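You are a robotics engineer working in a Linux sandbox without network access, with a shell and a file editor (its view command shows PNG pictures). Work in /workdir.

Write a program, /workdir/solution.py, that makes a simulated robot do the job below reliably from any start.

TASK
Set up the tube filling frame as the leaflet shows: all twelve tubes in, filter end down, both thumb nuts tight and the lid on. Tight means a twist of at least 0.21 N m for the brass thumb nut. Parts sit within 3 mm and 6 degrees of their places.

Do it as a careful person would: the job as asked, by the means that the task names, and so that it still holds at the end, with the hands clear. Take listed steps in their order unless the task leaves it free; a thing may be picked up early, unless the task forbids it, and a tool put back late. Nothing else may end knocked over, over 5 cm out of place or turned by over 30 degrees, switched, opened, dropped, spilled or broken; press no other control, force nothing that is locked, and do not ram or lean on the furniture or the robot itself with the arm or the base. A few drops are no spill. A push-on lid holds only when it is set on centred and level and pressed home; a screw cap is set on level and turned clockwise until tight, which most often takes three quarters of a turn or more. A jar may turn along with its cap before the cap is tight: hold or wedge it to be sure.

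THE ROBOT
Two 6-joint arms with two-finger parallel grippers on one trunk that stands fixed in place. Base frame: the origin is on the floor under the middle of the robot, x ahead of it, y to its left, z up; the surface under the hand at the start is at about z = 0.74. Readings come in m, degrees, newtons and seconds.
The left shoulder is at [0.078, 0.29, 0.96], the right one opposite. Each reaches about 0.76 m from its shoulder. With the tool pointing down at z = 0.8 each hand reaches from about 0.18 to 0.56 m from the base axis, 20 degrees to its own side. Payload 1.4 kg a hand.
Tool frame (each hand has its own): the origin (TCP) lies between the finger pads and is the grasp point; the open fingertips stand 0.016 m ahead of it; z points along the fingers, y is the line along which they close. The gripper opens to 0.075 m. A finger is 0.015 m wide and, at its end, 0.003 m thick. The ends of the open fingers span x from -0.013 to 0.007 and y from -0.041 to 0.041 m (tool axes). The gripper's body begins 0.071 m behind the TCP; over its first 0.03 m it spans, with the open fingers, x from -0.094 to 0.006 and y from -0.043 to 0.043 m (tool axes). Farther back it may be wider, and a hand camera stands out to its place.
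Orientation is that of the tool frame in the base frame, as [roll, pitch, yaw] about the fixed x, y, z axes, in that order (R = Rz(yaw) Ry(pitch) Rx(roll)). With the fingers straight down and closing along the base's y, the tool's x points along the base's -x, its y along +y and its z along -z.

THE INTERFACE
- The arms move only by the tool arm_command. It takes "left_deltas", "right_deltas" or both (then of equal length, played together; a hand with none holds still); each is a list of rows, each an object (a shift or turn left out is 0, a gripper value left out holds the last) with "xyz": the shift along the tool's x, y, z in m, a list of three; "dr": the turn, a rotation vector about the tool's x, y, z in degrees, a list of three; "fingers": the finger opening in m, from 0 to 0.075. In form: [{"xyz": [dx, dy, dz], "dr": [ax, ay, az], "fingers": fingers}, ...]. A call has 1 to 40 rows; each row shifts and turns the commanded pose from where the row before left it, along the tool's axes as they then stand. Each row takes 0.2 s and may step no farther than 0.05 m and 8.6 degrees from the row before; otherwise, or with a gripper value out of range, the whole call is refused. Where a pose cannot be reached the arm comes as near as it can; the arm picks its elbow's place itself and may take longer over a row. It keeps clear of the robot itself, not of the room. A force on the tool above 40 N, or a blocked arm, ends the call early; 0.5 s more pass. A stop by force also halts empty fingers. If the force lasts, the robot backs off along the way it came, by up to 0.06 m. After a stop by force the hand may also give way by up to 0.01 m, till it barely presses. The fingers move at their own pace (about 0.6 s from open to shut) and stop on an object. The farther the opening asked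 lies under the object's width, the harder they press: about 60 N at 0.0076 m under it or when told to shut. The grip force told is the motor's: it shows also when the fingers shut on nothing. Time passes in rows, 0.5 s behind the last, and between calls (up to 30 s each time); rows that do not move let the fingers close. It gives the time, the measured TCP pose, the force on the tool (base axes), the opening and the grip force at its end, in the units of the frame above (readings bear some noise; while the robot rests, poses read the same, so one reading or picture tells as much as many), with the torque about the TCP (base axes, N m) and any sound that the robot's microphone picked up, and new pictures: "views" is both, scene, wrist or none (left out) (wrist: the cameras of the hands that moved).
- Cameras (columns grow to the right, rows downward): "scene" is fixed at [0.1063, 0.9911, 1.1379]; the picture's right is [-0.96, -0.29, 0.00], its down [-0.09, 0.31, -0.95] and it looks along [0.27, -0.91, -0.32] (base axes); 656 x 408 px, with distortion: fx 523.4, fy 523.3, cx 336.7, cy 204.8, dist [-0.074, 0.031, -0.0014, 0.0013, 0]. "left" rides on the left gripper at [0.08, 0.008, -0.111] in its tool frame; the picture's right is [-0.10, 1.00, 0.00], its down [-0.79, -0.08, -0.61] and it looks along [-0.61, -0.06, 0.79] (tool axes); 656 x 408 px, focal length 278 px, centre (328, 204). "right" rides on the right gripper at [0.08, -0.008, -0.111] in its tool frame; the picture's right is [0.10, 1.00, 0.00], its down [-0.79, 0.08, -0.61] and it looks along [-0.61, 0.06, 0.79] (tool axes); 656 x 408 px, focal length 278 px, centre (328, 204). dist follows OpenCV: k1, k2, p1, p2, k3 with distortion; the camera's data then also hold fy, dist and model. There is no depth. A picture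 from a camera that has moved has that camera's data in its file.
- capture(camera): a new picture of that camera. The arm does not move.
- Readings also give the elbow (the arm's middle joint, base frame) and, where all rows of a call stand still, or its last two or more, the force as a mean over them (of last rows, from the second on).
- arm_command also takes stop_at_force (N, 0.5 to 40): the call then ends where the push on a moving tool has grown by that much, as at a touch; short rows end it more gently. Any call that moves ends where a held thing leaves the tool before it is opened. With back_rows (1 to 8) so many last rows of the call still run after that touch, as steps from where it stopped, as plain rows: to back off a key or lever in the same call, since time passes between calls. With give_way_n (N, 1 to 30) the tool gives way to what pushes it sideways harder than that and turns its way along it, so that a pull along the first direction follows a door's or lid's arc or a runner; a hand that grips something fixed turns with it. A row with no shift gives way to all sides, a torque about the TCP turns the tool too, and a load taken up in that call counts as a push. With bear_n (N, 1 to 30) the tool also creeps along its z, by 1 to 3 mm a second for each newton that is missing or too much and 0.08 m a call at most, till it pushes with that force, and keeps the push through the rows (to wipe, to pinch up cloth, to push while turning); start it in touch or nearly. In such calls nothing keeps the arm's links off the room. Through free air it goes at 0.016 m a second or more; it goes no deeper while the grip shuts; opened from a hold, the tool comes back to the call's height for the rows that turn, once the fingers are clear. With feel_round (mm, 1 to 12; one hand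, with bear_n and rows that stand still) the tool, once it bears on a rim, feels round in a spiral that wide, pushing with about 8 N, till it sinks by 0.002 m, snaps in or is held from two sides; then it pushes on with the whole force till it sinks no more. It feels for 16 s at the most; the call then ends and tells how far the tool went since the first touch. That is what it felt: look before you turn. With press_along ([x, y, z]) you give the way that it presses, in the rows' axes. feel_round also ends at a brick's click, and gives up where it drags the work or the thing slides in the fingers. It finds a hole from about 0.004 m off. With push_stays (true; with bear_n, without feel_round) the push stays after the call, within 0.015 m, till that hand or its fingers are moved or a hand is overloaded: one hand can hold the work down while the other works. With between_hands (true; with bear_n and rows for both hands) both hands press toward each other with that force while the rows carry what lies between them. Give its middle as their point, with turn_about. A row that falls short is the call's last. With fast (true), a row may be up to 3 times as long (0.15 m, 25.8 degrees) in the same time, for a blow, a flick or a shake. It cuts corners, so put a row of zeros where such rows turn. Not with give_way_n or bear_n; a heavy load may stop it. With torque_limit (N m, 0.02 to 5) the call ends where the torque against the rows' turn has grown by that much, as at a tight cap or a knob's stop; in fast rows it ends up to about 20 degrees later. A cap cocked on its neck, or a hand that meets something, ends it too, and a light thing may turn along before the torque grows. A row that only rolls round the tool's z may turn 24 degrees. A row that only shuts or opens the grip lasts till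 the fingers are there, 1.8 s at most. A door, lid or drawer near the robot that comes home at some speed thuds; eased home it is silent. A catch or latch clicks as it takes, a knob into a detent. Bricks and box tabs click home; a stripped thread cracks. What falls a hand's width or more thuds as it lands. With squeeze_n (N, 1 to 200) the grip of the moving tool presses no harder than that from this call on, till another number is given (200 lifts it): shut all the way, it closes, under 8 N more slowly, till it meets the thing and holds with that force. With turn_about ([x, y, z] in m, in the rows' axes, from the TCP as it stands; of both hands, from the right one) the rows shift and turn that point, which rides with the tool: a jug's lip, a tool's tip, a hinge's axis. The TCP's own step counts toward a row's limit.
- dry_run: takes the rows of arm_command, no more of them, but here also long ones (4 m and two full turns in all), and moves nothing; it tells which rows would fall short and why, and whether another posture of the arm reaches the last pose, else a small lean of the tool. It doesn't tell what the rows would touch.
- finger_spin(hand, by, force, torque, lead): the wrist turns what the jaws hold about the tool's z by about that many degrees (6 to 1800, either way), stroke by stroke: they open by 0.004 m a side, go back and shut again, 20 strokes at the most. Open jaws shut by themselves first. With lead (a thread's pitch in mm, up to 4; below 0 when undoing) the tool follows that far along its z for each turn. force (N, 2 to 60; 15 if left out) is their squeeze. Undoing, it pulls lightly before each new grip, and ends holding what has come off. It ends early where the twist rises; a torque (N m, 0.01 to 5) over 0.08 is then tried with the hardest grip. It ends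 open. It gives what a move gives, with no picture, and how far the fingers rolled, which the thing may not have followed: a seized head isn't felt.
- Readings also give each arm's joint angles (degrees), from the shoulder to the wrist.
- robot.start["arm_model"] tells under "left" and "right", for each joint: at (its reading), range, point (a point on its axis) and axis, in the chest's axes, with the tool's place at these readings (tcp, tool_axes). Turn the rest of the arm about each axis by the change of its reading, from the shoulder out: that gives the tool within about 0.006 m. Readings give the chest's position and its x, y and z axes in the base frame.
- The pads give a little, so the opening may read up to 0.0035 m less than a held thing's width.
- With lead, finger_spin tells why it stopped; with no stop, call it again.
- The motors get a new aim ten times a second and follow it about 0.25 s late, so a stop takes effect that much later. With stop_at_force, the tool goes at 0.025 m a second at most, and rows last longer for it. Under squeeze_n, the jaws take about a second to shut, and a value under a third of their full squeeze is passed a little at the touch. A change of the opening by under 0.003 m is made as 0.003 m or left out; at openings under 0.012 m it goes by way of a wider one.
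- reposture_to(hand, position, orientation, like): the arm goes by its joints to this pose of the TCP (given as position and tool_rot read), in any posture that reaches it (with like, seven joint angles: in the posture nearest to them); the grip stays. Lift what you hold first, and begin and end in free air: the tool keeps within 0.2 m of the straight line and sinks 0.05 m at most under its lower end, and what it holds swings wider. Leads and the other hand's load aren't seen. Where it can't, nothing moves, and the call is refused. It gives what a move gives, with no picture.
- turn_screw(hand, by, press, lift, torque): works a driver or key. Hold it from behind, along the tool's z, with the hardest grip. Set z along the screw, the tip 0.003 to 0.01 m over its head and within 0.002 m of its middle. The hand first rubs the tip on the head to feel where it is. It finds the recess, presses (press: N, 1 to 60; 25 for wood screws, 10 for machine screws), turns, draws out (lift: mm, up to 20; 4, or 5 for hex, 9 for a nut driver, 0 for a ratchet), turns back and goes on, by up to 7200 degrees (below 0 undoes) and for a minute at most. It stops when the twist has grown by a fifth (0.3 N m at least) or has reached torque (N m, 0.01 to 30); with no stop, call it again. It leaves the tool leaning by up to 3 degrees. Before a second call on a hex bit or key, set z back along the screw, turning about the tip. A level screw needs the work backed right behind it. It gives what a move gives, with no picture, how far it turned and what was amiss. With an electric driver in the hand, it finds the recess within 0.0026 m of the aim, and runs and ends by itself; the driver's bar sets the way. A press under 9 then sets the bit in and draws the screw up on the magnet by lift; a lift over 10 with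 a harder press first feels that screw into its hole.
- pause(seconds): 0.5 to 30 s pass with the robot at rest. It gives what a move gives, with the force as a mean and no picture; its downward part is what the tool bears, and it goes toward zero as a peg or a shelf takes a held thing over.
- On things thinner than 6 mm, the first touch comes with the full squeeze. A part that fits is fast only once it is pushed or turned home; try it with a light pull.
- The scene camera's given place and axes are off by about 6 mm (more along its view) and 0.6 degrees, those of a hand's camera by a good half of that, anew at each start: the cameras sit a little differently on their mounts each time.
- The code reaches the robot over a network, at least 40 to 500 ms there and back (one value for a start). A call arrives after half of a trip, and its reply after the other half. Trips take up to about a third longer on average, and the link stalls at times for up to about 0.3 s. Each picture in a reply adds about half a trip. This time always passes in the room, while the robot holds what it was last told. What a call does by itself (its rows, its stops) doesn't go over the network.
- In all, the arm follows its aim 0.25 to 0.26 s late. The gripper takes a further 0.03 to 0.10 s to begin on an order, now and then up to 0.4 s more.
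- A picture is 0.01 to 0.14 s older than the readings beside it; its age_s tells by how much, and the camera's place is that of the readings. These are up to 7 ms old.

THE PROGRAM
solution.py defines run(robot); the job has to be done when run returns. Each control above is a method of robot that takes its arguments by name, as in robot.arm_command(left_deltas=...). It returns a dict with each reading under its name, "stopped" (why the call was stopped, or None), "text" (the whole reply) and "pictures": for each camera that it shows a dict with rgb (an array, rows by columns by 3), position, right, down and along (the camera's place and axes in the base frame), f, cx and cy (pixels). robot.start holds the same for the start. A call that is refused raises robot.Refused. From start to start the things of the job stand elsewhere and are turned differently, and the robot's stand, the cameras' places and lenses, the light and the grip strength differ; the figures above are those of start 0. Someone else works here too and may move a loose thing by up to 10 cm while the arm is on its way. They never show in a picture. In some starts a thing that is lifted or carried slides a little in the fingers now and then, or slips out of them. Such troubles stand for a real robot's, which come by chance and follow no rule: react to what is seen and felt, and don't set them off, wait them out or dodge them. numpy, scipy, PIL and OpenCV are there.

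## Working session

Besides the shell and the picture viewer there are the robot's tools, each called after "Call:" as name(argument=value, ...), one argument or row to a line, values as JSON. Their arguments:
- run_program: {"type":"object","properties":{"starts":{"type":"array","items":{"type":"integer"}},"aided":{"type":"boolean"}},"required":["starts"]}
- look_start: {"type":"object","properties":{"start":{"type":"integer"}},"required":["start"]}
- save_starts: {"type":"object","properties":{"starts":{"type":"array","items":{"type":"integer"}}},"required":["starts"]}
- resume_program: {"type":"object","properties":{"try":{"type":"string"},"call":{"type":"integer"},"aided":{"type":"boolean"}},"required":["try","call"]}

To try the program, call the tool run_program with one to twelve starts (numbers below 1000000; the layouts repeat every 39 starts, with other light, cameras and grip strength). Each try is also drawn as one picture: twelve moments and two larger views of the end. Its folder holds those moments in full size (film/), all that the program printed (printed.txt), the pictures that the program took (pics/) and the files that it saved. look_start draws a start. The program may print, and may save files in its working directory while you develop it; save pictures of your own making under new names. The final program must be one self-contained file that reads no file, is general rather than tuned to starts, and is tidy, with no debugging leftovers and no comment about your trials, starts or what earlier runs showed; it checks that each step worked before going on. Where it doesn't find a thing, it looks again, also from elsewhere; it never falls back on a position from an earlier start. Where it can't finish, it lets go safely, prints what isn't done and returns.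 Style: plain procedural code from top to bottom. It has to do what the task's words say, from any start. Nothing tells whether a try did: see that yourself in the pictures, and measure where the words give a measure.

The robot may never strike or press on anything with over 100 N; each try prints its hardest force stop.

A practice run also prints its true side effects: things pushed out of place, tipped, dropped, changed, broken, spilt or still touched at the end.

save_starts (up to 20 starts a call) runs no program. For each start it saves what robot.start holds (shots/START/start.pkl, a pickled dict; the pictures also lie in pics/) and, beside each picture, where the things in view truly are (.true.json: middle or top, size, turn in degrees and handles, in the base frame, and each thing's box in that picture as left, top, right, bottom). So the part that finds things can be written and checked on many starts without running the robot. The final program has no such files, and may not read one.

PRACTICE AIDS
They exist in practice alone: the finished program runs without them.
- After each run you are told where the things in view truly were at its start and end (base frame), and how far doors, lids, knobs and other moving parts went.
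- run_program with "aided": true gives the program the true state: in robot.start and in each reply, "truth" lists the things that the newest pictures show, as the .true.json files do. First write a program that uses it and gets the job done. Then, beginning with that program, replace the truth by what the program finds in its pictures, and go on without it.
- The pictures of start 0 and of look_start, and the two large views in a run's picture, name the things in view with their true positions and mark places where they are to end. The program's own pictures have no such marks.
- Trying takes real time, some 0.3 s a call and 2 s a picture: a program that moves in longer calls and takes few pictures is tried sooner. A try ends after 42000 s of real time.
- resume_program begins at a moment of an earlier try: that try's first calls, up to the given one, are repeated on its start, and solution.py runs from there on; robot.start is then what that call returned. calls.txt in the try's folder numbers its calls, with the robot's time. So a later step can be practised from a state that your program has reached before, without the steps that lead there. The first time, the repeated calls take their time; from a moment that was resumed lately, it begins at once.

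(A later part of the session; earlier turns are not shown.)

```bash
cd /workdir; cat src/c_space.py src/d_move.py
```

```text
# ---------------------------------------------------------------- free space

CELL, GRID_CORNER, GRID_SHAPE = 2.0, np.array([-100.0, -800.0]), (550, 850)
GRID = np.dstack([*(GRID_CORNER[:, None, None] + CELL * np.indices(GRID_SHAPE)), np.zeros(GRID_SHAPE)])
# margins sideways and upward: for grasps, for narrow ways, for wide ways, and round the centres of the arm's balls
MARGINS = ((4, 0.9), (12, 12), (24, 25), (56, 55))
SMALL_PARTS_TOP = 60
HAND_BALLS = np.array([(-44, 0, -120, 45), (-45, 0, -60, 68), (-12, 0, -10, 45), (45, 0, -120, 25), (88, 0, -120, 25)])
BALL_RADII = np.r_[[radius for _, _, radius in ARM_BALLS], HAND_BALLS[:, 3]]


def cells(points):
    index = ((points[..., :2] - GRID_CORNER) / CELL + 0.5).astype(int)
    return index[..., 0].clip(0, GRID_SHAPE[0] - 1), index[..., 1].clip(0, GRID_SHAPE[1] - 1)


def distance_from(mask):
    return CELL * cv2.distanceTransform((~mask).astype(np.uint8), cv2.DIST_L2, 5)


def lattice(low, high, spacing):
    """Points on the faces of a box."""
    axes = [np.linspace(a, b, int(np.ceil((b - a) / spacing)) + 1) for a, b in zip(low, high)]
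    points = np.stack(np.meshgrid(*axes), -1).reshape(-1, 3)
    return points[((points == low) | (points == high)).any(1)]


def solid_points(solid):
    form, _, x, y, half_x, half_y, bottom, top = solid
    if form != "rod":
        return lattice((x - half_x, y - half_y, bottom), (x + half_x, y + half_y, top), 14)
    return np.array([(x + half_x * np.cos(a), y + half_y * np.sin(a), z) for a in np.arange(12) * np.pi / 6
                     for z in np.linspace(bottom, top, 4)])


PART_POINTS = {part: [solid_points(solid) for solid in solids] for part, solids in SOLIDS.items()}
BODY_POINTS = np.vstack([lattice(low, high, 11) for low, high in HAND_BOXES])
FINGER_POINTS = np.array([(x, y, z) for z in (16, 12, 8, 3, -2, -8, -14, -21, -29, -37, -45, -53, -61)
                          for front, back, thickness in [[np.interp(-z, -FINGER[:, 0], row) for row in FINGER.T[1:]]]
                          for x in np.linspace(back, front, 2 + int((front - back) / 9)) for y in (0, thickness)])


def hand_points(opening):
    finger = FINGER_POINTS + (0, opening / 2, 0)
    return np.vstack([finger, finger * (1, -1, 1), BODY_POINTS])


def part_points(name):
    """Points on a part and on all that it carries, in its own frame."""
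    return np.vstack(PART_POINTS[kind(name)] + [apply(S["pose"][child], part_points(child)) for child in children(name)])


def carrier(name):
    """The hand that carries a part, or None."""
    return name if name is None or name in SIDE else carrier(S["parent"][name])


def part_heights(names):
    heights = np.zeros(GRID_SHAPE, np.float32)
    shapes = [apply(where(name), points) for name in names for points in PART_POINTS[kind(name)]]
    for points in sorted(shapes, key=lambda shape: shape[:, 2].max()):
        hull = cv2.convexHull(((points[:, :2] - GRID_CORNER)[:, ::-1] * 16 / CELL).round().astype(np.int32))
        cv2.fillConvexPoly(heights, hull, float(points[:, 2].max()), shift=4)
    return heights


def standing(skip=()):
    return [name for name in S["pose"] if carrier(name) is None and name not in skip]


def with_robot(heights):
    x, y = GRID[..., 0], GRID[..., 1]
    return np.where(x > 145, heights, np.where((x < 100) & (abs(y) < 70), 900, 150)).astype(np.float32)


def map_table(views):
    """Find the bare table by its wood. What stands behind it is taken to be tall, the more so the farther back."""
    votes, chances = np.zeros((2,) + GRID_SHAPE)
    for view in views:
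        points = apply(inverse(view["camera"]), GRID)
        index = pixel_index(view, project(view, points))
        seen = (points[..., 2] > 50) & (length(points) < 2.8 * view["camera"][2, 3]) & ~known_pixels(view, ())[index]
        votes += seen & (view["maps"][WOOD][index] > 0.6)
        chances += seen
    wood = (votes > 0.3 * chances) | (distance_from(part_heights(standing()) > 0) < 12)
    wood = distance_from(distance_from(distance_from(wood) > 3) > 12) < 9
    contours = cv2.findContours(wood.astype(np.uint8), cv2.RETR_EXTERNAL, cv2.CHAIN_APPROX_NONE)[0]
    bare = cv2.fillPoly(np.zeros(GRID_SHAPE, np.uint8), [max(contours, key=cv2.contourArea)], 1) > 0
    behind = ~bare & (bare.cumsum(0) > 0)
    aside = ~bare.any(0)
    heights = np.where(behind, np.minimum(100 + 2.5 * distance_from(~behind), 300), 110 * aside)
    S.update(ground=with_robot(heights), inland=distance_from(~bare) - distance_from(bare), chances=chances)


def obstacles(skip=()):
    """For each margin, the height that a point has to keep."""
    heights, maps, reached = np.maximum(S["ground"], part_heights(standing(skip))), [], 0
    disc = np.hypot(*np.indices((5, 5)) - 2) < 2.3
    for sideways, upward in MARGINS:
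        heights, reached = cv2.dilate(heights, disc.astype(np.uint8), iterations=(sideways - reached) // 4), sideways
        maps.append(np.maximum(heights, SMALL_PARTS_TOP * (sideways == 24)) + upward)
    return maps


def balls(hand, angles):
    centres = [arm_balls(hand, angles), apply(link_frames(hand, angles)[6], HAND_BALLS[:, :3])]
    return apply(stand_error(hand), np.concatenate(centres, -2))


def tool_poses(hand, angles):
    return stand_error(hand) @ link_frames(hand, angles)[6]


def angles_now(hand):
    return true_joints(hand, tool(hand))


def crowding(hand, angles, points, maps, level):
    """For rows of joint angles, how many of these tool points and of the arm's balls come too near to things."""
    places = apply(tool_poses(hand, angles).astype(np.float32), points)
    centres = balls(hand, angles)[:, :len(ARM_BALLS)]
    lower = np.where((points[:, 2] < -10) & (level == 0), 4, 0)
    return ((places[..., 2] - lower < maps[level][cells(places)]).sum(1)
            + (centres[..., 2] < maps[3][cells(centres)]).sum(1))


def arm_gap(hand, angles):
    """For rows of joint angles, the gap to the other arm and to what that carries."""
    other = OTHER[hand]
    held = [apply(where(name), part_points(name)[::9]) for name in children(other)]
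    centres = np.vstack([balls(other, angles_now(other))] + held)
    radii = np.r_[BALL_RADII, np.zeros(len(centres) - len(BALL_RADII))]
    return (length(balls(hand, angles)[:, :, None] - centres) - BALL_RADII[:, None] - radii).min((1, 2))


def line(start, end, step=3 * DEG):
    return np.linspace(start, end, 2 + int(abs(end - start).max() / step))


def straight(hand, start, end):
    """Joint angles along a straight way of the tool."""
    step = to_step(inverse(start) @ end)
    count = 2 + int(length(step[3:]) / 8 + length(step[:3]) / (3 * DEG))
    return true_joints(hand, np.array([start @ to_pose(share * step) for share in np.linspace(0, 1, count)]))


def way_out(hand, pose, points, maps, level):
    """The way from a pose up into free air, as joint angles. Where it has to, it bends toward the shoulder."""
    rises, found = np.arange(0, 240, 8), []
    inward = unit(SHOULDER[hand][:2, 3] - pose[:2, 3])
    for slope, knee in ((0, 0), (0.25, 40), (0.25, 16), (0.7, 40), (0.7, 16), (1.5, 40)):
        angles = true_joints(hand, shift(*np.outer(inward, slope * np.maximum(rises - knee, 0)), rises) @ pose)
        angles = angles[np.cumprod(joint_room(hand, angles) > -3 * DEG) > 0]
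        free = np.flatnonzero(crowding(hand, angles, points, maps, level) == 0)
        if len(free) and not slope:
            return angles[:free[0] + 1]
        if len(free) and not crowding(hand, angles[1 + knee // 8:free[0] + 1], points, maps, 0).any():
            found.append(angles[:free[0] + 1])
    return found[0] if found else None


def connect(hand, start, end, points, maps, level):
    """Legs in joint space from one free posture to another, found by growing a random tree from each."""
    least_gap = min(60, *arm_gap(hand, np.array([start, end])) - 1)

    def free(first, second):
        angles = line(first, second, 2 * DEG)
        return all((crowding(hand, some, points, maps, level) == 0).all() and (arm_gap(hand, some) > least_gap).all()
                   for some in (angles[::-5], angles))

    def nearest(tree, angles):
        return tree[length((np.array([way[-1] for way in tree]) - angles) * (1, 1, 1, 0.6, 0.5, 0.3)).argmin()]

    trees, random = ([[start]], [[end]]), np.random.default_rng(0)
    way = [start, end] if free(start, end) else None
    for attempt in range(0 if way else 900):
        target = start + random.uniform(-0.2, 1.2) * (end - start) + random.normal((0, -0.4, 0, 0, 0, 0), 0.3)
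        target[3] = np.pi - random.uniform(-10, 55) * DEG - target[1] - target[2]
        branch = nearest(trees[attempt % 2], target)
        target = branch[-1] + (target - branch[-1]) * min(1, random.uniform(0.1, 0.9) / length(target - branch[-1]))
        if joint_room(hand, target) > 0 and free(branch[-1], target):
            trees[attempt % 2].append(branch + [target])
            other = nearest(trees[1 - attempt % 2], target)
            if free(target, other[-1]):
                way = (branch + [target] + other[::-1])[::-1 if attempt % 2 else 1]
                break
    legs = []
    while way and len(way) > 1:
        last = next((i for i in range(len(way) - 1, 1, -1) if free(way[0], way[i])), 1)
        legs, way = legs + [line(way[0], way[last])], way[last:]
    return legs


def ways(hand, poses, opening):
    """For wide margins and then for narrow ones: the ways out of these poses, with what is needed to join them."""
    maps = obstacles()
    points = np.vstack([hand_points(opening)] + [apply(S["pose"][name], part_points(name)) for name in children(hand)])
    for level in (2, 1):
        legs = [way_out(hand, pose, points, maps, level) for pose in poses]
        if all(leg is not None for leg in legs):
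            yield legs, (points, maps, level)


def above(hand, pose, opening):
    """The nearest pose in free air over this one."""
    for (leg,), _ in ways(hand, [pose], opening):
        return tool_poses(hand, leg[-1])
    raise RuntimeError(f"no free air over the {hand} hand's goal")


def route(hand, goal, opening):
    """Legs in joint space that take the hand and its load out, across and down to a pose."""
    for (out, back), space in ways(hand, (tool(hand), goal), opening):
        across = connect(hand, out[-1], back[-1], *space)
        if across:
            return [out] + across + [back[::-1]]
    raise RuntimeError(f"no free way for the {hand} hand")


# ---------------------------------------------------------------- moving

FRICTION = np.array([0.03, 0.22, 0.1, 0.4, 0.36, 0.45]) * DEG
STIFFNESS = np.array([80, 80, 80, 10, 10, 10])


def pointing(x, y, z, yaw, tilt=0, lean=0):
    """A tool pose with the fingers down, tilted away from the camera and leaning toward one finger (degrees)."""
    return shift(x, y, z) @ turn(2, yaw * DEG) @ turn(1, (180 - tilt) * DEG) @ turn(0, lean * DEG)


def command(hand, aims, fingers=None, look=False, **options):
    """Send rows that lead the commanded pose through these joint readings."""
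    for start in range(0, len(aims), 40):
        poses = link_frames(hand, np.vstack([S["aim"][hand], aims[start:start + 40]]))[6]
        steps = [to_step(step) for step in inverse(poses[:-1]) @ poses[1:]]
        rows = [dict(xyz=(step[3:] / 1000).round(7).tolist(), dr=(step[:3] / DEG).round(5).tolist()) for step in steps]
        if fingers is not None and start == 0:
            rows[0]["fingers"] = fingers / 1000
        views = "wrist" if look and start + 40 >= len(aims) else "none"
        reply = S["robot"].arm_command(**{hand + "_deltas": rows}, views=views, **options)
        note_readings(reply)
        S["aim"][hand] = aims[start:start + 40][-1]
        if reply["stopped"] or "out of reach" in reply["text"]:
            S["aim"][hand], S["slack"][hand], S["bias"][hand] = S["joints"][hand], np.zeros(6), np.zeros(6)
            raise RuntimeError(reply["stopped"] or "out of reach")
    return picture(hand, reply["pictures"]) if look else None


def picture(hand, pictures=()):
    if hand not in pictures:
        pictures = S["robot"].capture(camera=hand)["pictures"]
    return make_view(hand, pictures[hand])


def set_fingers(hand, opening, rows=2, look=False, **options):
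    return command(hand, np.tile(S["aim"][hand], (rows, 1)), opening, look, **options)


def timed(hand, leg, speed):
    """One posture for each row of a leg, easing in and out."""
    poses = link_frames(hand, leg)[6]
    turns = np.arccos((((poses[1:, :3, :3] * poses[:-1, :3, :3]).sum((1, 2)) - 1) / 2).clip(-1, 1))
    gaps = np.maximum(length(np.diff(poses[:, :3, 3], axis=0)) / speed, turns / (6.5 * DEG))
    progress = np.r_[0, np.cumsum(gaps + 1e-9)]
    for count in itertools.count(1):
        paces = np.minimum(1, np.minimum(np.arange(count) + 1, count - np.arange(count)) / 3)
        if paces.sum() >= progress[-1]:
            marks = np.cumsum(paces) / paces.sum() * progress[-1]
            return np.array([np.interp(marks, progress, column) for column in leg.T]).T


def drive(hand, readings, bias=None, rest=1, **options):
    """Move through joint readings, the first being the present ones, aiming ahead of the joints' friction.

    The aim keeps its present offset from the readings, unless another is given for the end.
    """
    offset, slack, aims = S["aim"][hand] - S["slack"][hand] - readings[0], S["slack"][hand], []
    offsets = np.linspace(offset, offset if bias is None else bias, len(readings))
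    for before, after, offset in zip(readings, readings[1:], offsets[1:]):
        slack = np.where(abs(after - before) > 0.01 * DEG, FRICTION * np.sign(after - before), slack)
        aims.append(after + offset + slack)
    S["slack"][hand] = slack
    return command(hand, np.array(aims + aims[-1:] * rest), **options)


def droop(hand, joints):
    """How far the aim has to lie beyond these readings to bear the hand's load."""
    return -gravity_torques(hand, joints, loads(hand)) / STIFFNESS


def learn_bias(hand):
    """At rest in free air, note how far the readings stay behind the aim."""
    lag = S["aim"][hand] - S["slack"][hand] - S["joints"][hand] - droop(hand, S["joints"][hand])
    S["bias"][hand] = (S["bias"][hand] + lag.clip(-3 * DEG, 3 * DEG)) / 2


def follow(hand, legs, speeds=40, afresh=False, **options):
    """Move along legs of true joint angles at so many mm a row. Afresh, the aim sheds what a touch has added."""
    angles = np.vstack([legs[0][:1]] + [timed(hand, *each) for each in zip(legs, np.broadcast_to(speeds, len(legs)))])
    if (joint_room(hand, angles) < -4 * DEG).any():
        raise RuntimeError(f"the {hand} arm can't reach there")
    readings = np.array([readings_at(hand, each) for each in angles])
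    return drive(hand, readings, S["bias"][hand] + droop(hand, readings[-1]) if afresh else None, **options)


def slide(hand, goal, speed=12, **options):
    """Move the tool straight to a pose."""
    return follow(hand, [straight(hand, tool(hand), goal)], speed, **options)


def travel(hand, goal, opening=None, look=False):
    """Move the tool to a pose by a free way, slowly near things. The fingers change their opening only in free air."""
    legs = route(hand, goal, S["opening"][hand] if opening is None else max(opening, S["opening"][hand]))
    legs = [(leg, speed) for leg, speed in zip(legs, [24] + [30 if children(hand) else 42] * (len(legs) - 2) + [16])
            if abs(leg[-1] - leg[0]).max() > 0.02 * DEG]
    if opening is not None and abs(opening - S["opening"][hand]) > 2 and len(legs) > 1:
        follow(hand, *zip(legs.pop(0)), rest=0)
    if not legs:
        return set_fingers(hand, opening, look=look)
    view = follow(hand, *zip(*legs), True, rest=2, fingers=opening, look=look)
    learn_bias(hand)
    return view


def creep(hand, point, shifts, **options):
    """Lead a point of the tool through small shifts from where it is, sparing the sticky wrist joints."""
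    joints = S["joints"][hand]
    pose, jacobian = true_tool(hand, joints)
    twists = jacobian[:, ARM_SLOT[hand]][:, OFFSET][:, :3]
    changes = np.linalg.solve(np.cross(twists[:3].T, apply(pose, point)).T + twists[3:], np.transpose(shifts)).T
    if not abs(changes).max() < 15 * DEG:
        raise RuntimeError(f"the {hand} hand is far from its aim")
    return drive(hand, joints + np.pad(changes, ((1, 0), (0, 3))), **options)


def settle(hand, goal, point=(0, 0, 0), within=1.0, turned=1.5):
    """Correct the tool till a point of it is where the goal has it."""
    for attempt in range(6):
        miss = apply(goal, point) - apply(tool(hand), point)
        if length(to_step(inverse(tool(hand)) @ goal)[:3]) > turned * DEG and attempt < 3:
            slide(hand, goal, 4, rest=2)
        elif length(miss * (1, 1, 0.4)) > within:
            creep(hand, point, np.linspace(0, 0.8 * miss, 2 + int(length(miss) / 4))[1:], rest=0)
        else:
            return


def park(hand):
    goal = pointing(230, 440 * SIDE[hand], 270, 35 * SIDE[hand])
    if length(tool(hand)[:3, 3] - goal[:3, 3]) > 40:
        travel(hand, goal)


# ---------------------------------------------------------------- looking

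# x, y, z, yaw, tilt and lean of the left hand; the right one mirrors them
SURVEY = ((290, 130, 245, -5, 0, 0), (440, 110, 215, -20, 18, 0), (480, 330, 215, -70, 15, -12),
          (520, 380, 215, 15, 22, 0), (340, 230, 215, 60, 0, 10), (280, 440, 235, -10, -6, 0))


def fit_all(view):
    return {name: fit(view, name) for name in list(S["pose"])}


def missing():
    return [name for name in PARTS[:10] if name not in S["pose"]]


def survey():
    """Look over the table with both hands, find all parts and learn the errors of the arms."""
    S["ground"] = with_robot(160)
    for hand in SIDE:
        fit(make_view(hand, S["robot"].start["pictures"][hand]), hand)
    for hand in SIDE:
        fit(set_fingers(hand, 0, 5, look=True, squeeze_n=10), hand)
    prior, views = remember(), []
    park("right")
    for hand, side in SIDE.items():
        for x, y, z, yaw, tilt, lean in SURVEY[::side]:
            views.append(travel(hand, pointing(x, side * y, z, side * yaw, tilt, side * lean), look=True))
        park(hand)
    for number, play in enumerate((8, 4, 1, 1)):
        S["fits"].clear()
        for view in views:
            age_filter(view["hand"], np.inf, play)
            fit_all(view)
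            for name in missing():
                if name in ("block", "pad", "lid", "base") and number < 3:
                    note_camera(view)
                    detect([view], name)
            note_camera(view)
        if number == 2:
            map_table(views)
            for name in missing():
                detect(views, name)
        else:
            solve_afresh(views, prior, max(1, play / 2))
    map_table(views)
```

```bash
cd /workdir; cat src/e_plan.py
```

```text
# ---------------------------------------------------------------- grasps and seats

IMPOSSIBLE = 20
WIDTH = {"base": 8, "pad": 56, "block": 56, "tray": 56, "tube": 8, "sleeve": 22, "nut": 28.5, "lid": 20}
OPENING = {"base": 32, "pad": 75, "block": 75, "tray": 75, "tube": 22, "sleeve": 40, "nut": 46, "lid": 40}
# what a part rests on in the frame, at which places and height, and how far it goes down to get there
SEATS = {
    "pad": ("base", [(0, 0)], 16, POST_TOP - 16),
    "block": ("base", [(0, 0)], 24, POST_TOP - 24),
    "tube": ("block", BLOCK_HOLES, 0, 30),
    "sleeve": ("base", [(x, 0) for x in POSTS], 54, POST_TOP - 54),
    "tray": ("base", [(0, 0)], 125, POST_TOP - 125),
    "nut": ("base", [(x, 0) for x in POSTS], 141, POST_TOP - 141),
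    "lid": ("tray", [(0, 0)], 17.5, 6),
}
YAWS = np.arange(0, 360, 15)


def gripping(x, lowest, yaw, tilt, lean=0):
    """A tool pose with the pads about a point on a part's x axis, and the lower fingertip at this height."""
    pose = pointing(0, 0, 0, yaw, tilt, lean)
    tips = apply(pose, corners((-5, -39, 16), (7, 39, 16)))
    return shift(x - 6 * pose[0, 2], -6 * pose[1, 2], lowest - tips[:, 2].min()) @ pose


def grasp_table(part):
    """The tool's poses on a part as it takes it and as it then holds it, and what each grasp costs."""
    tilts = (-8, 0, 9, 18, 27, 36, 44)
    rows = {
        "tube": [(0, 72, 0, t, 0, abs(t - 30) / 20) for t in (18, 24, 30, 36, 42, 47)],
        "sleeve": [(0, 38, 0, t, 0, abs(t - 20) / 30) for t in (0, 10, 20, 30, 40, 50, 58)],
        "nut": [(0, 15.5, 0, t, 0, abs(t - 10) / 25) for t in (0, 10, 20, 30, 40, 49, 56)],
        "lid": [(0, 12.5, yaw, t, 0, t / 40) for yaw in YAWS[:12] for t in (0, 15, 30, 42, 53)],
        "pad": [(x, 1.5, 0, t, 0, abs(t) / 40 + abs(x) / 70) for x in (2, -45, -85, -115) for t in tilts],
        "block": [(x, 6 - abs(lean) / 4, 0, t, lean, abs(t) / 40 + abs(x) / 30 + abs(lean) / 8)
                  for x in (2, -25) for t in tilts for lean in (0, -8, 8, -15, 15)],
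        "tray": [(x, 2.5, 0, t, lean, abs(t) / 40 + abs(x) / 30 + abs(lean) / 6)
                 for x in (0, -35) for t in tilts for lean in (0, -9, 9)],
    }[part]
    taking = np.array([gripping(*row[:5]) for row in rows])
    return taking, taking @ turn(0, -np.array(rows)[:, 4] * DEG), np.array(rows)[:, 5]


GRASPS = {part: grasp_table(part) for part in SEATS}


def symmetries(name):
    return turn(2, (YAWS if kind(name) in ("tube", "sleeve", "nut") else np.array([0, 180])) * DEG)


def spun(name, poses, grasps):
    """Tool poses for part poses, by grasp and by the turns that leave the part the same."""
    return poses[..., None, None, :, :] @ (symmetries(name) @ grasps[:, None])


def pose_costs(hand, poses, opening=0, maps=None):
    """What tool poses cost for being near the joints' limits and, where maps are given, near to things."""
    angles = true_joints(hand, poses)
    room = joint_room(hand, angles) / DEG
    costs = np.where(room > 0, 1.5 * ramp(room, 16, 0) ** 2, IMPOSSIBLE - room / 4) + 0.15 * abs(angles[..., 4:]).sum(-1)
    if maps is not None and (room > 0).any():
        touching, near = (crowding(hand, angles[room > 0], hand_points(opening), maps, level) for level in (0, 1))
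        costs[room > 0] += IMPOSSIBLE * (touching > 0) + np.minimum(near / 60, 2)
    return costs


def table_costs(hand, name, poses, grasps, maps=None):
    """The cost of taking a part from, or setting it on, these poses; by pose, grasp and turn."""
    tools = spun(name, poses, grasps)
    lifted = shift(0, 0, 30 if kind(name) == "tube" else 15) @ tools
    return np.maximum(pose_costs(hand, tools, OPENING[kind(name)], maps), pose_costs(hand, lifted))


def seat_costs(hand, name, seats, grasps, maps=None):
    """The cost of seating a part, by seat, grasp and turn, and how far above its seat it has to be let go."""
    tools, depth = spun(name, seats, grasps), SEATS[kind(name)][3]
    drops = np.arange(0, 61, 6) if name in ("pad", "block") and maps is not None else np.zeros(1)
    costs = np.array([pose_costs(hand, shift(0, 0, drop) @ tools, OPENING[kind(name)], maps) + drop / 25
                      for drop in drops])
    return costs.min(0) + pose_costs(hand, shift(0, 0, depth + 10) @ tools), drops[costs.argmin(0)]


def free_seats(name):
    """The places in the frame that are still open to a part. For a tube, those farthest from the hand come first."""
    support, places, height, _ = SEATS[kind(name)]
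    taken = [S["pose"][other][:2, 3] for other in children(support) if kind(other) == kind(name) and other != name]
    seats = np.array([shift(x, y, height) for x, y in places if all(length(spot - (x, y)) > 10 for spot in taken)])
    if kind(name) == "tube":
        distances = length((where(support) @ seats)[:, :3, 3] - SHOULDER[nearer_hand("rack")][:3, 3])
        return seats[[distances.argmax()]]
    return seats


def seat_poses(name):
    """The free seats in the room, also where the part below isn't in the frame yet."""
    support = SEATS[kind(name)][0]
    if support == "base" or seated(support):
        return where(support) @ free_seats(name)
    return where("base") @ shift(0, 0, SEATS[support][2]) @ free_seats(name)


def seated(name):
    return S["parent"].get(name) == SEATS[kind(name)][0]


def nearer_hand(name):
    return "left" if where(name)[1, 3] > 0 else "right"


def best(costs):
    return np.unravel_index(costs.argmin(), costs.shape)


def pick_costs(name, maps):
    taking, _, costs = GRASPS[kind(name)]
    return {hand: table_costs(hand, name, where(name), taking, maps) + costs[:, None] for hand in SIDE}


def direct_plan(name):
    """The cheapest way to take a part straight to its seat: cost, hand, and the tool's pose on the part."""
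    maps, (taking, holding, _) = obstacles(), GRASPS[kind(name)]
    plans = []
    for hand, picks in pick_costs(name, maps).items():
        costs = picks + seat_costs(hand, name, seat_poses(name), holding, maps)[0].min((0, 2))[:, None]
        grasp, spin = best(costs)
        plans.append((costs.min(), hand, symmetries(name)[spin] @ taking[grasp]))
    return min(plans, key=lambda plan: plan[0])


def onward_costs(name):
    """For each hand and grasp, the cost of seating a part that has been taken."""
    _, holding, costs = GRASPS[kind(name)]
    maps = obstacles([name])
    return {hand: costs + seat_costs(hand, name, seat_poses(name), holding, maps)[0].min((0, 2)) for hand in SIDE}


def outline_points(name):
    _, _, _, _, half_x, half_y, _, _ = SOLIDS[kind(name)][0]
    return lattice((-half_x, -half_y, 0), (half_x, half_y, 0), 18)


def stage_plan(name, holds, onward, keep_clear=None):
    """The best spot on the table to set a part on: cost, hand, number of the hold, and the part's pose there.

    For each hand, holds gives the tool's poses on the held part and their costs.
    """
    taking, maps = GRASPS[kind(name)][0], obstacles([name])
    blocked = (part_heights(standing([name])) > 0) | (S["ground"] > 0)
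    room = distance_from(blocked if keep_clear is None else blocked | keep_clear)
    yaws = np.arange(0, np.pi, np.pi / 18) if len(symmetries(name)) == 2 else np.zeros(1)
    spots = flat(*np.meshgrid(np.arange(200, 720, 18), np.arange(-600, 720, 24), yaws)).reshape(-1, 4, 4)
    index = cells(apply(spots, outline_points(name)))
    gaps, inland = room[index].min(1), S["inland"][index].min(1)
    extra = 2 * ramp(gaps, 65, 15) ** 2 + 2 * ramp(inland, 30, -10) ** 2 + length(spots[:, :2, 3] - where(name)[:2, 3]) / 600
    spots, extra = (each[(gaps > 16) & (inland > (-10 if len(yaws) > 1 else 12))] for each in (spots, extra))

    def rate(chosen, maps):
        sets = [(hand, table_costs(hand, name, spots[chosen], poses, maps) + costs[:, None])
                for hand, (poses, costs) in holds.items() if len(poses)]
        takes = [(table_costs(hand, name, spots[chosen], taking[costs <= costs.min() + 4], maps).min(2)
                  + costs[costs <= costs.min() + 4]).min(1) for hand, costs in onward.items()]
        return sets, extra[chosen] + np.min([costs.min((1, 2)) for _, costs in sets], 0) + 0.5 * np.min(takes, 0)

    plans = [(np.inf, None, None, None)]
    if not len(spots) or not any(len(poses) for poses, _ in holds.values()):
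        return plans[0]
    totals = rate(np.arange(len(spots)), None)[1]
    for spot in np.argsort(totals)[:150]:
        if totals[spot] + 0.5 > min(plan[0] for plan in plans):
            break
        sets, total = rate([spot], maps)
        hand, costs = min(sets, key=lambda each: each[1].min())
        if costs.min() < IMPOSSIBLE:
            _, hold, spin = best(costs)
            plans.append((total[0], hand, hold, spots[spot] @ symmetries(name)[spin]))
    return min(plans, key=lambda plan: plan[0])


def relay_plan(name, onward, keep_clear=None):
    """The cheapest way to move a part to a better spot: cost, hand, and the tool's pose on the part."""
    (taking, holding, _), picks = GRASPS[kind(name)], pick_costs(name, obstacles())
    usable = {hand: np.argsort(costs.min(1))[:min(8, (costs.min(1) < IMPOSSIBLE).sum())] for hand, costs in picks.items()}
    holds = {hand: (holding[grasps], picks[hand].min(1)[grasps]) for hand, grasps in usable.items()}
    cost, hand, hold, _ = stage_plan(name, holds, onward, keep_clear)
    if hand is None:
        return cost, None, None
    grasp = usable[hand][hold]
    return cost, hand, symmetries(name)[picks[hand][grasp].argmin()] @ taking[grasp]


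# ---------------------------------------------------------------- towing

# the height of a post's top, or of the mouth of a post hole
TOW_HEIGHT = {"base": POST_TOP, "pad": 8, "block": 30, "tray": 9}
TOW_STEP = 12


def station_costs(poses):
    """How well the frame could be put together with the base at these poses."""
    def least(hand, x, z, tools, costs):
        return (pose_costs(hand, (poses @ shift(x, 0, z))[:, None] @ np.array(tools)) + costs).min(1)

    def either(name, *arguments):
        return np.min([least(hand, *arguments) + 3 * (hand != nearer_hand(name)) for hand in SIDE], 0)

    tilts, height = np.repeat([0, 10, 20, 27], 2), POST_TOP + 32
    along = [pointing(0, 0, 0, yaw, tilt) for yaw, tilt in zip([0, 180] * 4, tilts)]
    slants = np.repeat([8, 24, 42], 12)
    round_about = [pointing(0, 0, 0, yaw, tilt) for yaw, tilt in zip(np.tile(YAWS[::2], 3), slants)]
    costs = 2 * either("pad", 0, height, along, np.minimum(tilts, 8) / 8 + tilts / 40)
    costs += either("tray", 0, height, along, tilts / 40)
    for x in POSTS:
        costs += np.min([least(hand, x, height + 10, round_about, (slants / 30) ** 2) for hand in SIDE], 0)
        costs += least(nearer_hand("rack"), 0.7 * x, 160, round_about, abs(slants - 26) / 15)
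    inland = S["inland"][cells(apply(poses, outline_points("base")))].min(1)
    gaps = distance_from(part_heights(["rack"]) > 0)[cells(apply(poses, outline_points("base")))].min(1)
    return costs + 3 * ramp(inland, 20, -25) ** 2 + 4 * ramp(gaps, 70, 10) ** 2


def tow_poses(name):
    """Tool poses for towing, about the point towed, and their costs."""
    if name == "base":
        rows = [(-54 / np.cos(tilt * DEG), yaw, tilt) for yaw in YAWS for tilt in (12, 24, 35, 45, 55)]
        return np.array([pointing(0, 0, *row) for row in rows]), abs(np.array(rows)[:, 2] - 30) / 30
    rows = [(yaw, tilt, lean) for yaw in YAWS for tilt in (24, 34, 45) for lean in (0, -25, 25, -45, 45)]
    costs = abs(np.array(rows)[:, 1] - 36) / 30 + abs(np.array(rows)[:, 2]) / 20
    return np.array([pointing(0, 0, 0, *row) for row in rows]) @ shift(-7, 0, -16), costs


def tow_hold(name, start, end, maps):
    """The best way to hold a part while a point of it is towed: cost, hand, and the tool's pose at the start."""
    poses, costs = tow_poses(name)
    points = np.linspace(start, end, 2 + int(length(end - start) / 45))
    costs = costs + 1.2 * (1 + poses[:, :2, 2] @ unit(end - start) / length(poses[:, :2, 2]))
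    tools, plans = shift(*points.T, TOW_HEIGHT[name])[:, None] @ poses, [(np.inf, None, None)]
    for hand in SIDE:
        rough = costs + pose_costs(hand, tools).max(0)
        chosen = np.argsort(rough)[:min(40, (rough < IMPOSSIBLE).sum())]
        if len(chosen):
            fine = costs[chosen] + pose_costs(hand, tools[:, chosen], OPENING["base"] * (name == "base"), maps).max(0)
            plans.append((fine.min(), hand, tools[0, chosen[fine.argmin()]]))
    return min(plans, key=lambda plan: plan[0])


def tow_step(name, states, posts, ways):
    """Where parts (x, y, yaw) get to as the point at a post is towed a step. The base rides on its far end."""
    axes = np.c_[np.cos(states[:, 2]), np.sin(states[:, 2])]
    trail = 215 if name == "base" else 155
    yaws = states[:, 2] + np.sign(posts) * (axes[:, 0] * ways[:, 1] - axes[:, 1] * ways[:, 0]) * TOW_STEP / trail
    points = states[:, :2] + posts[:, None] * axes + TOW_STEP * ways
    return np.c_[points - posts[:, None] * np.c_[np.cos(yaws), np.sin(yaws)], yaws]


def tow_plan(name, goal_costs, proven):
    """Up to four tows that bring a part to a good pose, and the loose parts that are in their way.

    A tow is its post, its way, and the part's states along it. A plan counts once its last pose is proven.
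    """
    maps = obstacles()
    loose = [other for other in children(None) if other not in (name, "rack", "base")
             and min(costs.min() for costs in pick_costs(other, maps).values()) < IMPOSSIBLE]
    room = distance_from((part_heights(standing(loose + family(name))) > 0) | (S["ground"] > 0))
    owners = sum((distance_from(part_heights([other]) > 0) < (38 if name == "base" else 20)) << i
                 for i, other in enumerate(loose)) + np.zeros(GRID_SHAPE, int)
    tolls = np.array([sum(1.5 + (other in LONG_PARTS) for i, other in enumerate(loose) if hit >> i & 1)
                      for hit in range(1 << len(loose))])
    outline, pose = outline_points(name), where(name)
    needed = min(18, room[cells(apply(pose, outline))].min() - 1)
    least_inland = min(-15, S["inland"][cells(apply(pose, outline))].min() - 1)
    beam = [(0.0, np.r_[pose[:2, 3], heading(pose)], 0, [])]
    plans = [(goal_costs(pose[None])[0], 0, [])]
    for _ in range(4):
        origins, posts, angles = (each.ravel() for each in np.meshgrid(range(len(beam)), POSTS, YAWS * DEG))
        ways, hits = np.c_[np.cos(angles), np.sin(angles)], np.array([each[2] for each in beam])[origins]
        paths, alive, ends = [np.array([each[1] for each in beam])[origins]], np.ones(len(origins), bool), []
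        reached = np.ones((2, len(origins)), bool)
        for step in range(22):
            poses = flat(*paths[-1].T)
            points, index = (poses @ shift(posts))[:, :2, 3], cells(apply(poses, outline))
            for i, hand in enumerate(SIDE):
                away = points - SHOULDER[hand][:2, 3]
                reached[i] &= (length(away) < 715) & (length(away) > 240) & ((unit(away) * ways).sum(1) < 0.4)
            pulled = ((points - poses[:, :2, 3]) * ways).sum(1) > -45
            alive &= reached.any(0) & pulled & (room[index].min(1) > needed) & (S["inland"][index].min(1) > least_inland)
            hits = hits | np.bitwise_or.reduce(owners[index], 1) * (step > 1)
            ends += [(i, step, hits[i]) for i in np.flatnonzero(alive) if step > 1 and step % 2 == 0]
            paths.append(tow_step(name, paths[-1], posts, ways))
        if not ends:
            break
        paths, (tows, steps, hits) = np.array(paths), np.array(ends).T
        states = paths[steps, tows]
        spent = np.array([each[0] for each in beam])[origins[tows]] + 1 + steps * TOW_STEP / 300
        order = np.argsort(spent + tolls[hits])
        order = order[np.unique((states[order] / (14, 14, 0.13)).round(), axis=0, return_index=True)[1]]
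        totals = spent[order] + tolls[hits[order]] + goal_costs(flat(*states[order].T))
        ranked = [(total, i, beam[origins[tows[i]]][3] + [(posts[tows[i]], ways[tows[i]], paths[:steps[i] + 1, tows[i]])])
                  for total, i in sorted(zip(totals, order))]
        plans += [(total, hits[i], moves) for total, i, moves in ranked[:300]]
        varied = np.unique([(states[i] / (45, 45, 0.35)).round() for _, i, _ in ranked], axis=0, return_index=True)[1]
        beam = [(spent[i], states[i], hits[i], moves) for _, i, moves in (ranked[k] for k in sorted(varied)[:45])]
    return first_sound_plan(name, sorted(plans, key=lambda plan: plan[0]), loose, proven)


def tow_ends(post, path):
    return (flat(*path[[0, -1]].T) @ shift(post))[:, :2, 3]


def first_sound_plan(name, plans, loose, proven):
    """Of plans in the order of their cost, the best whose tows a hand can make."""
    spaces, holds, found = {}, {}, (np.inf, [], [])
    for cost, hit, moves in plans[:400]:
        if cost + 1 > found[0]:
            break
        blockers = [other for i, other in enumerate(loose) if hit >> i & 1]
        if hit not in spaces:
            spaces[hit] = obstacles(family(name) + blockers)
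        for post, _, path in moves:
            key = (hit, post, path.tobytes())
            if cost < found[0]:
                holds[key] = holds.get(key) or tow_hold(name, *tow_ends(post, path), spaces[hit])[0]
                cost += holds[key] / 2 if holds[key] < IMPOSSIBLE else np.inf
        if cost < found[0]:
            cost += proven(flat(*moves[-1][2][-1]) if moves else where(name), spaces[hit])
        if cost < found[0]:
            found = (cost, moves, blockers)
    return found[1:]


def fetch_plan(name):
    """Tows that bring a flat part to where a hand can take it."""
    (taking, _, own), onward = GRASPS[kind(name)], onward_costs(name)
    later = {hand: np.minimum(costs, own + 3 + min(each.min() for each in onward.values()))
             for hand, costs in onward.items()}

    def costs(poses, maps=None):
        return np.min([(table_costs(hand, name, poses, taking, maps).min(-1) + later[hand]).min(-1) for hand in SIDE], 0)

    def proven(pose, maps):
        cost = costs(pose, maps)
        return cost - costs(pose) if cost < IMPOSSIBLE else np.inf

    return tow_plan(name, costs, proven)


def swept(name, moves, margin):
    """The part of the table that a part covers along its tows, with a margin."""
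    area = np.zeros(GRID_SHAPE, bool)
    for _, _, path in moves:
        area[cells(apply(flat(*path.T), outline_points(name)))] = True
    return distance_from(area) < margin
```

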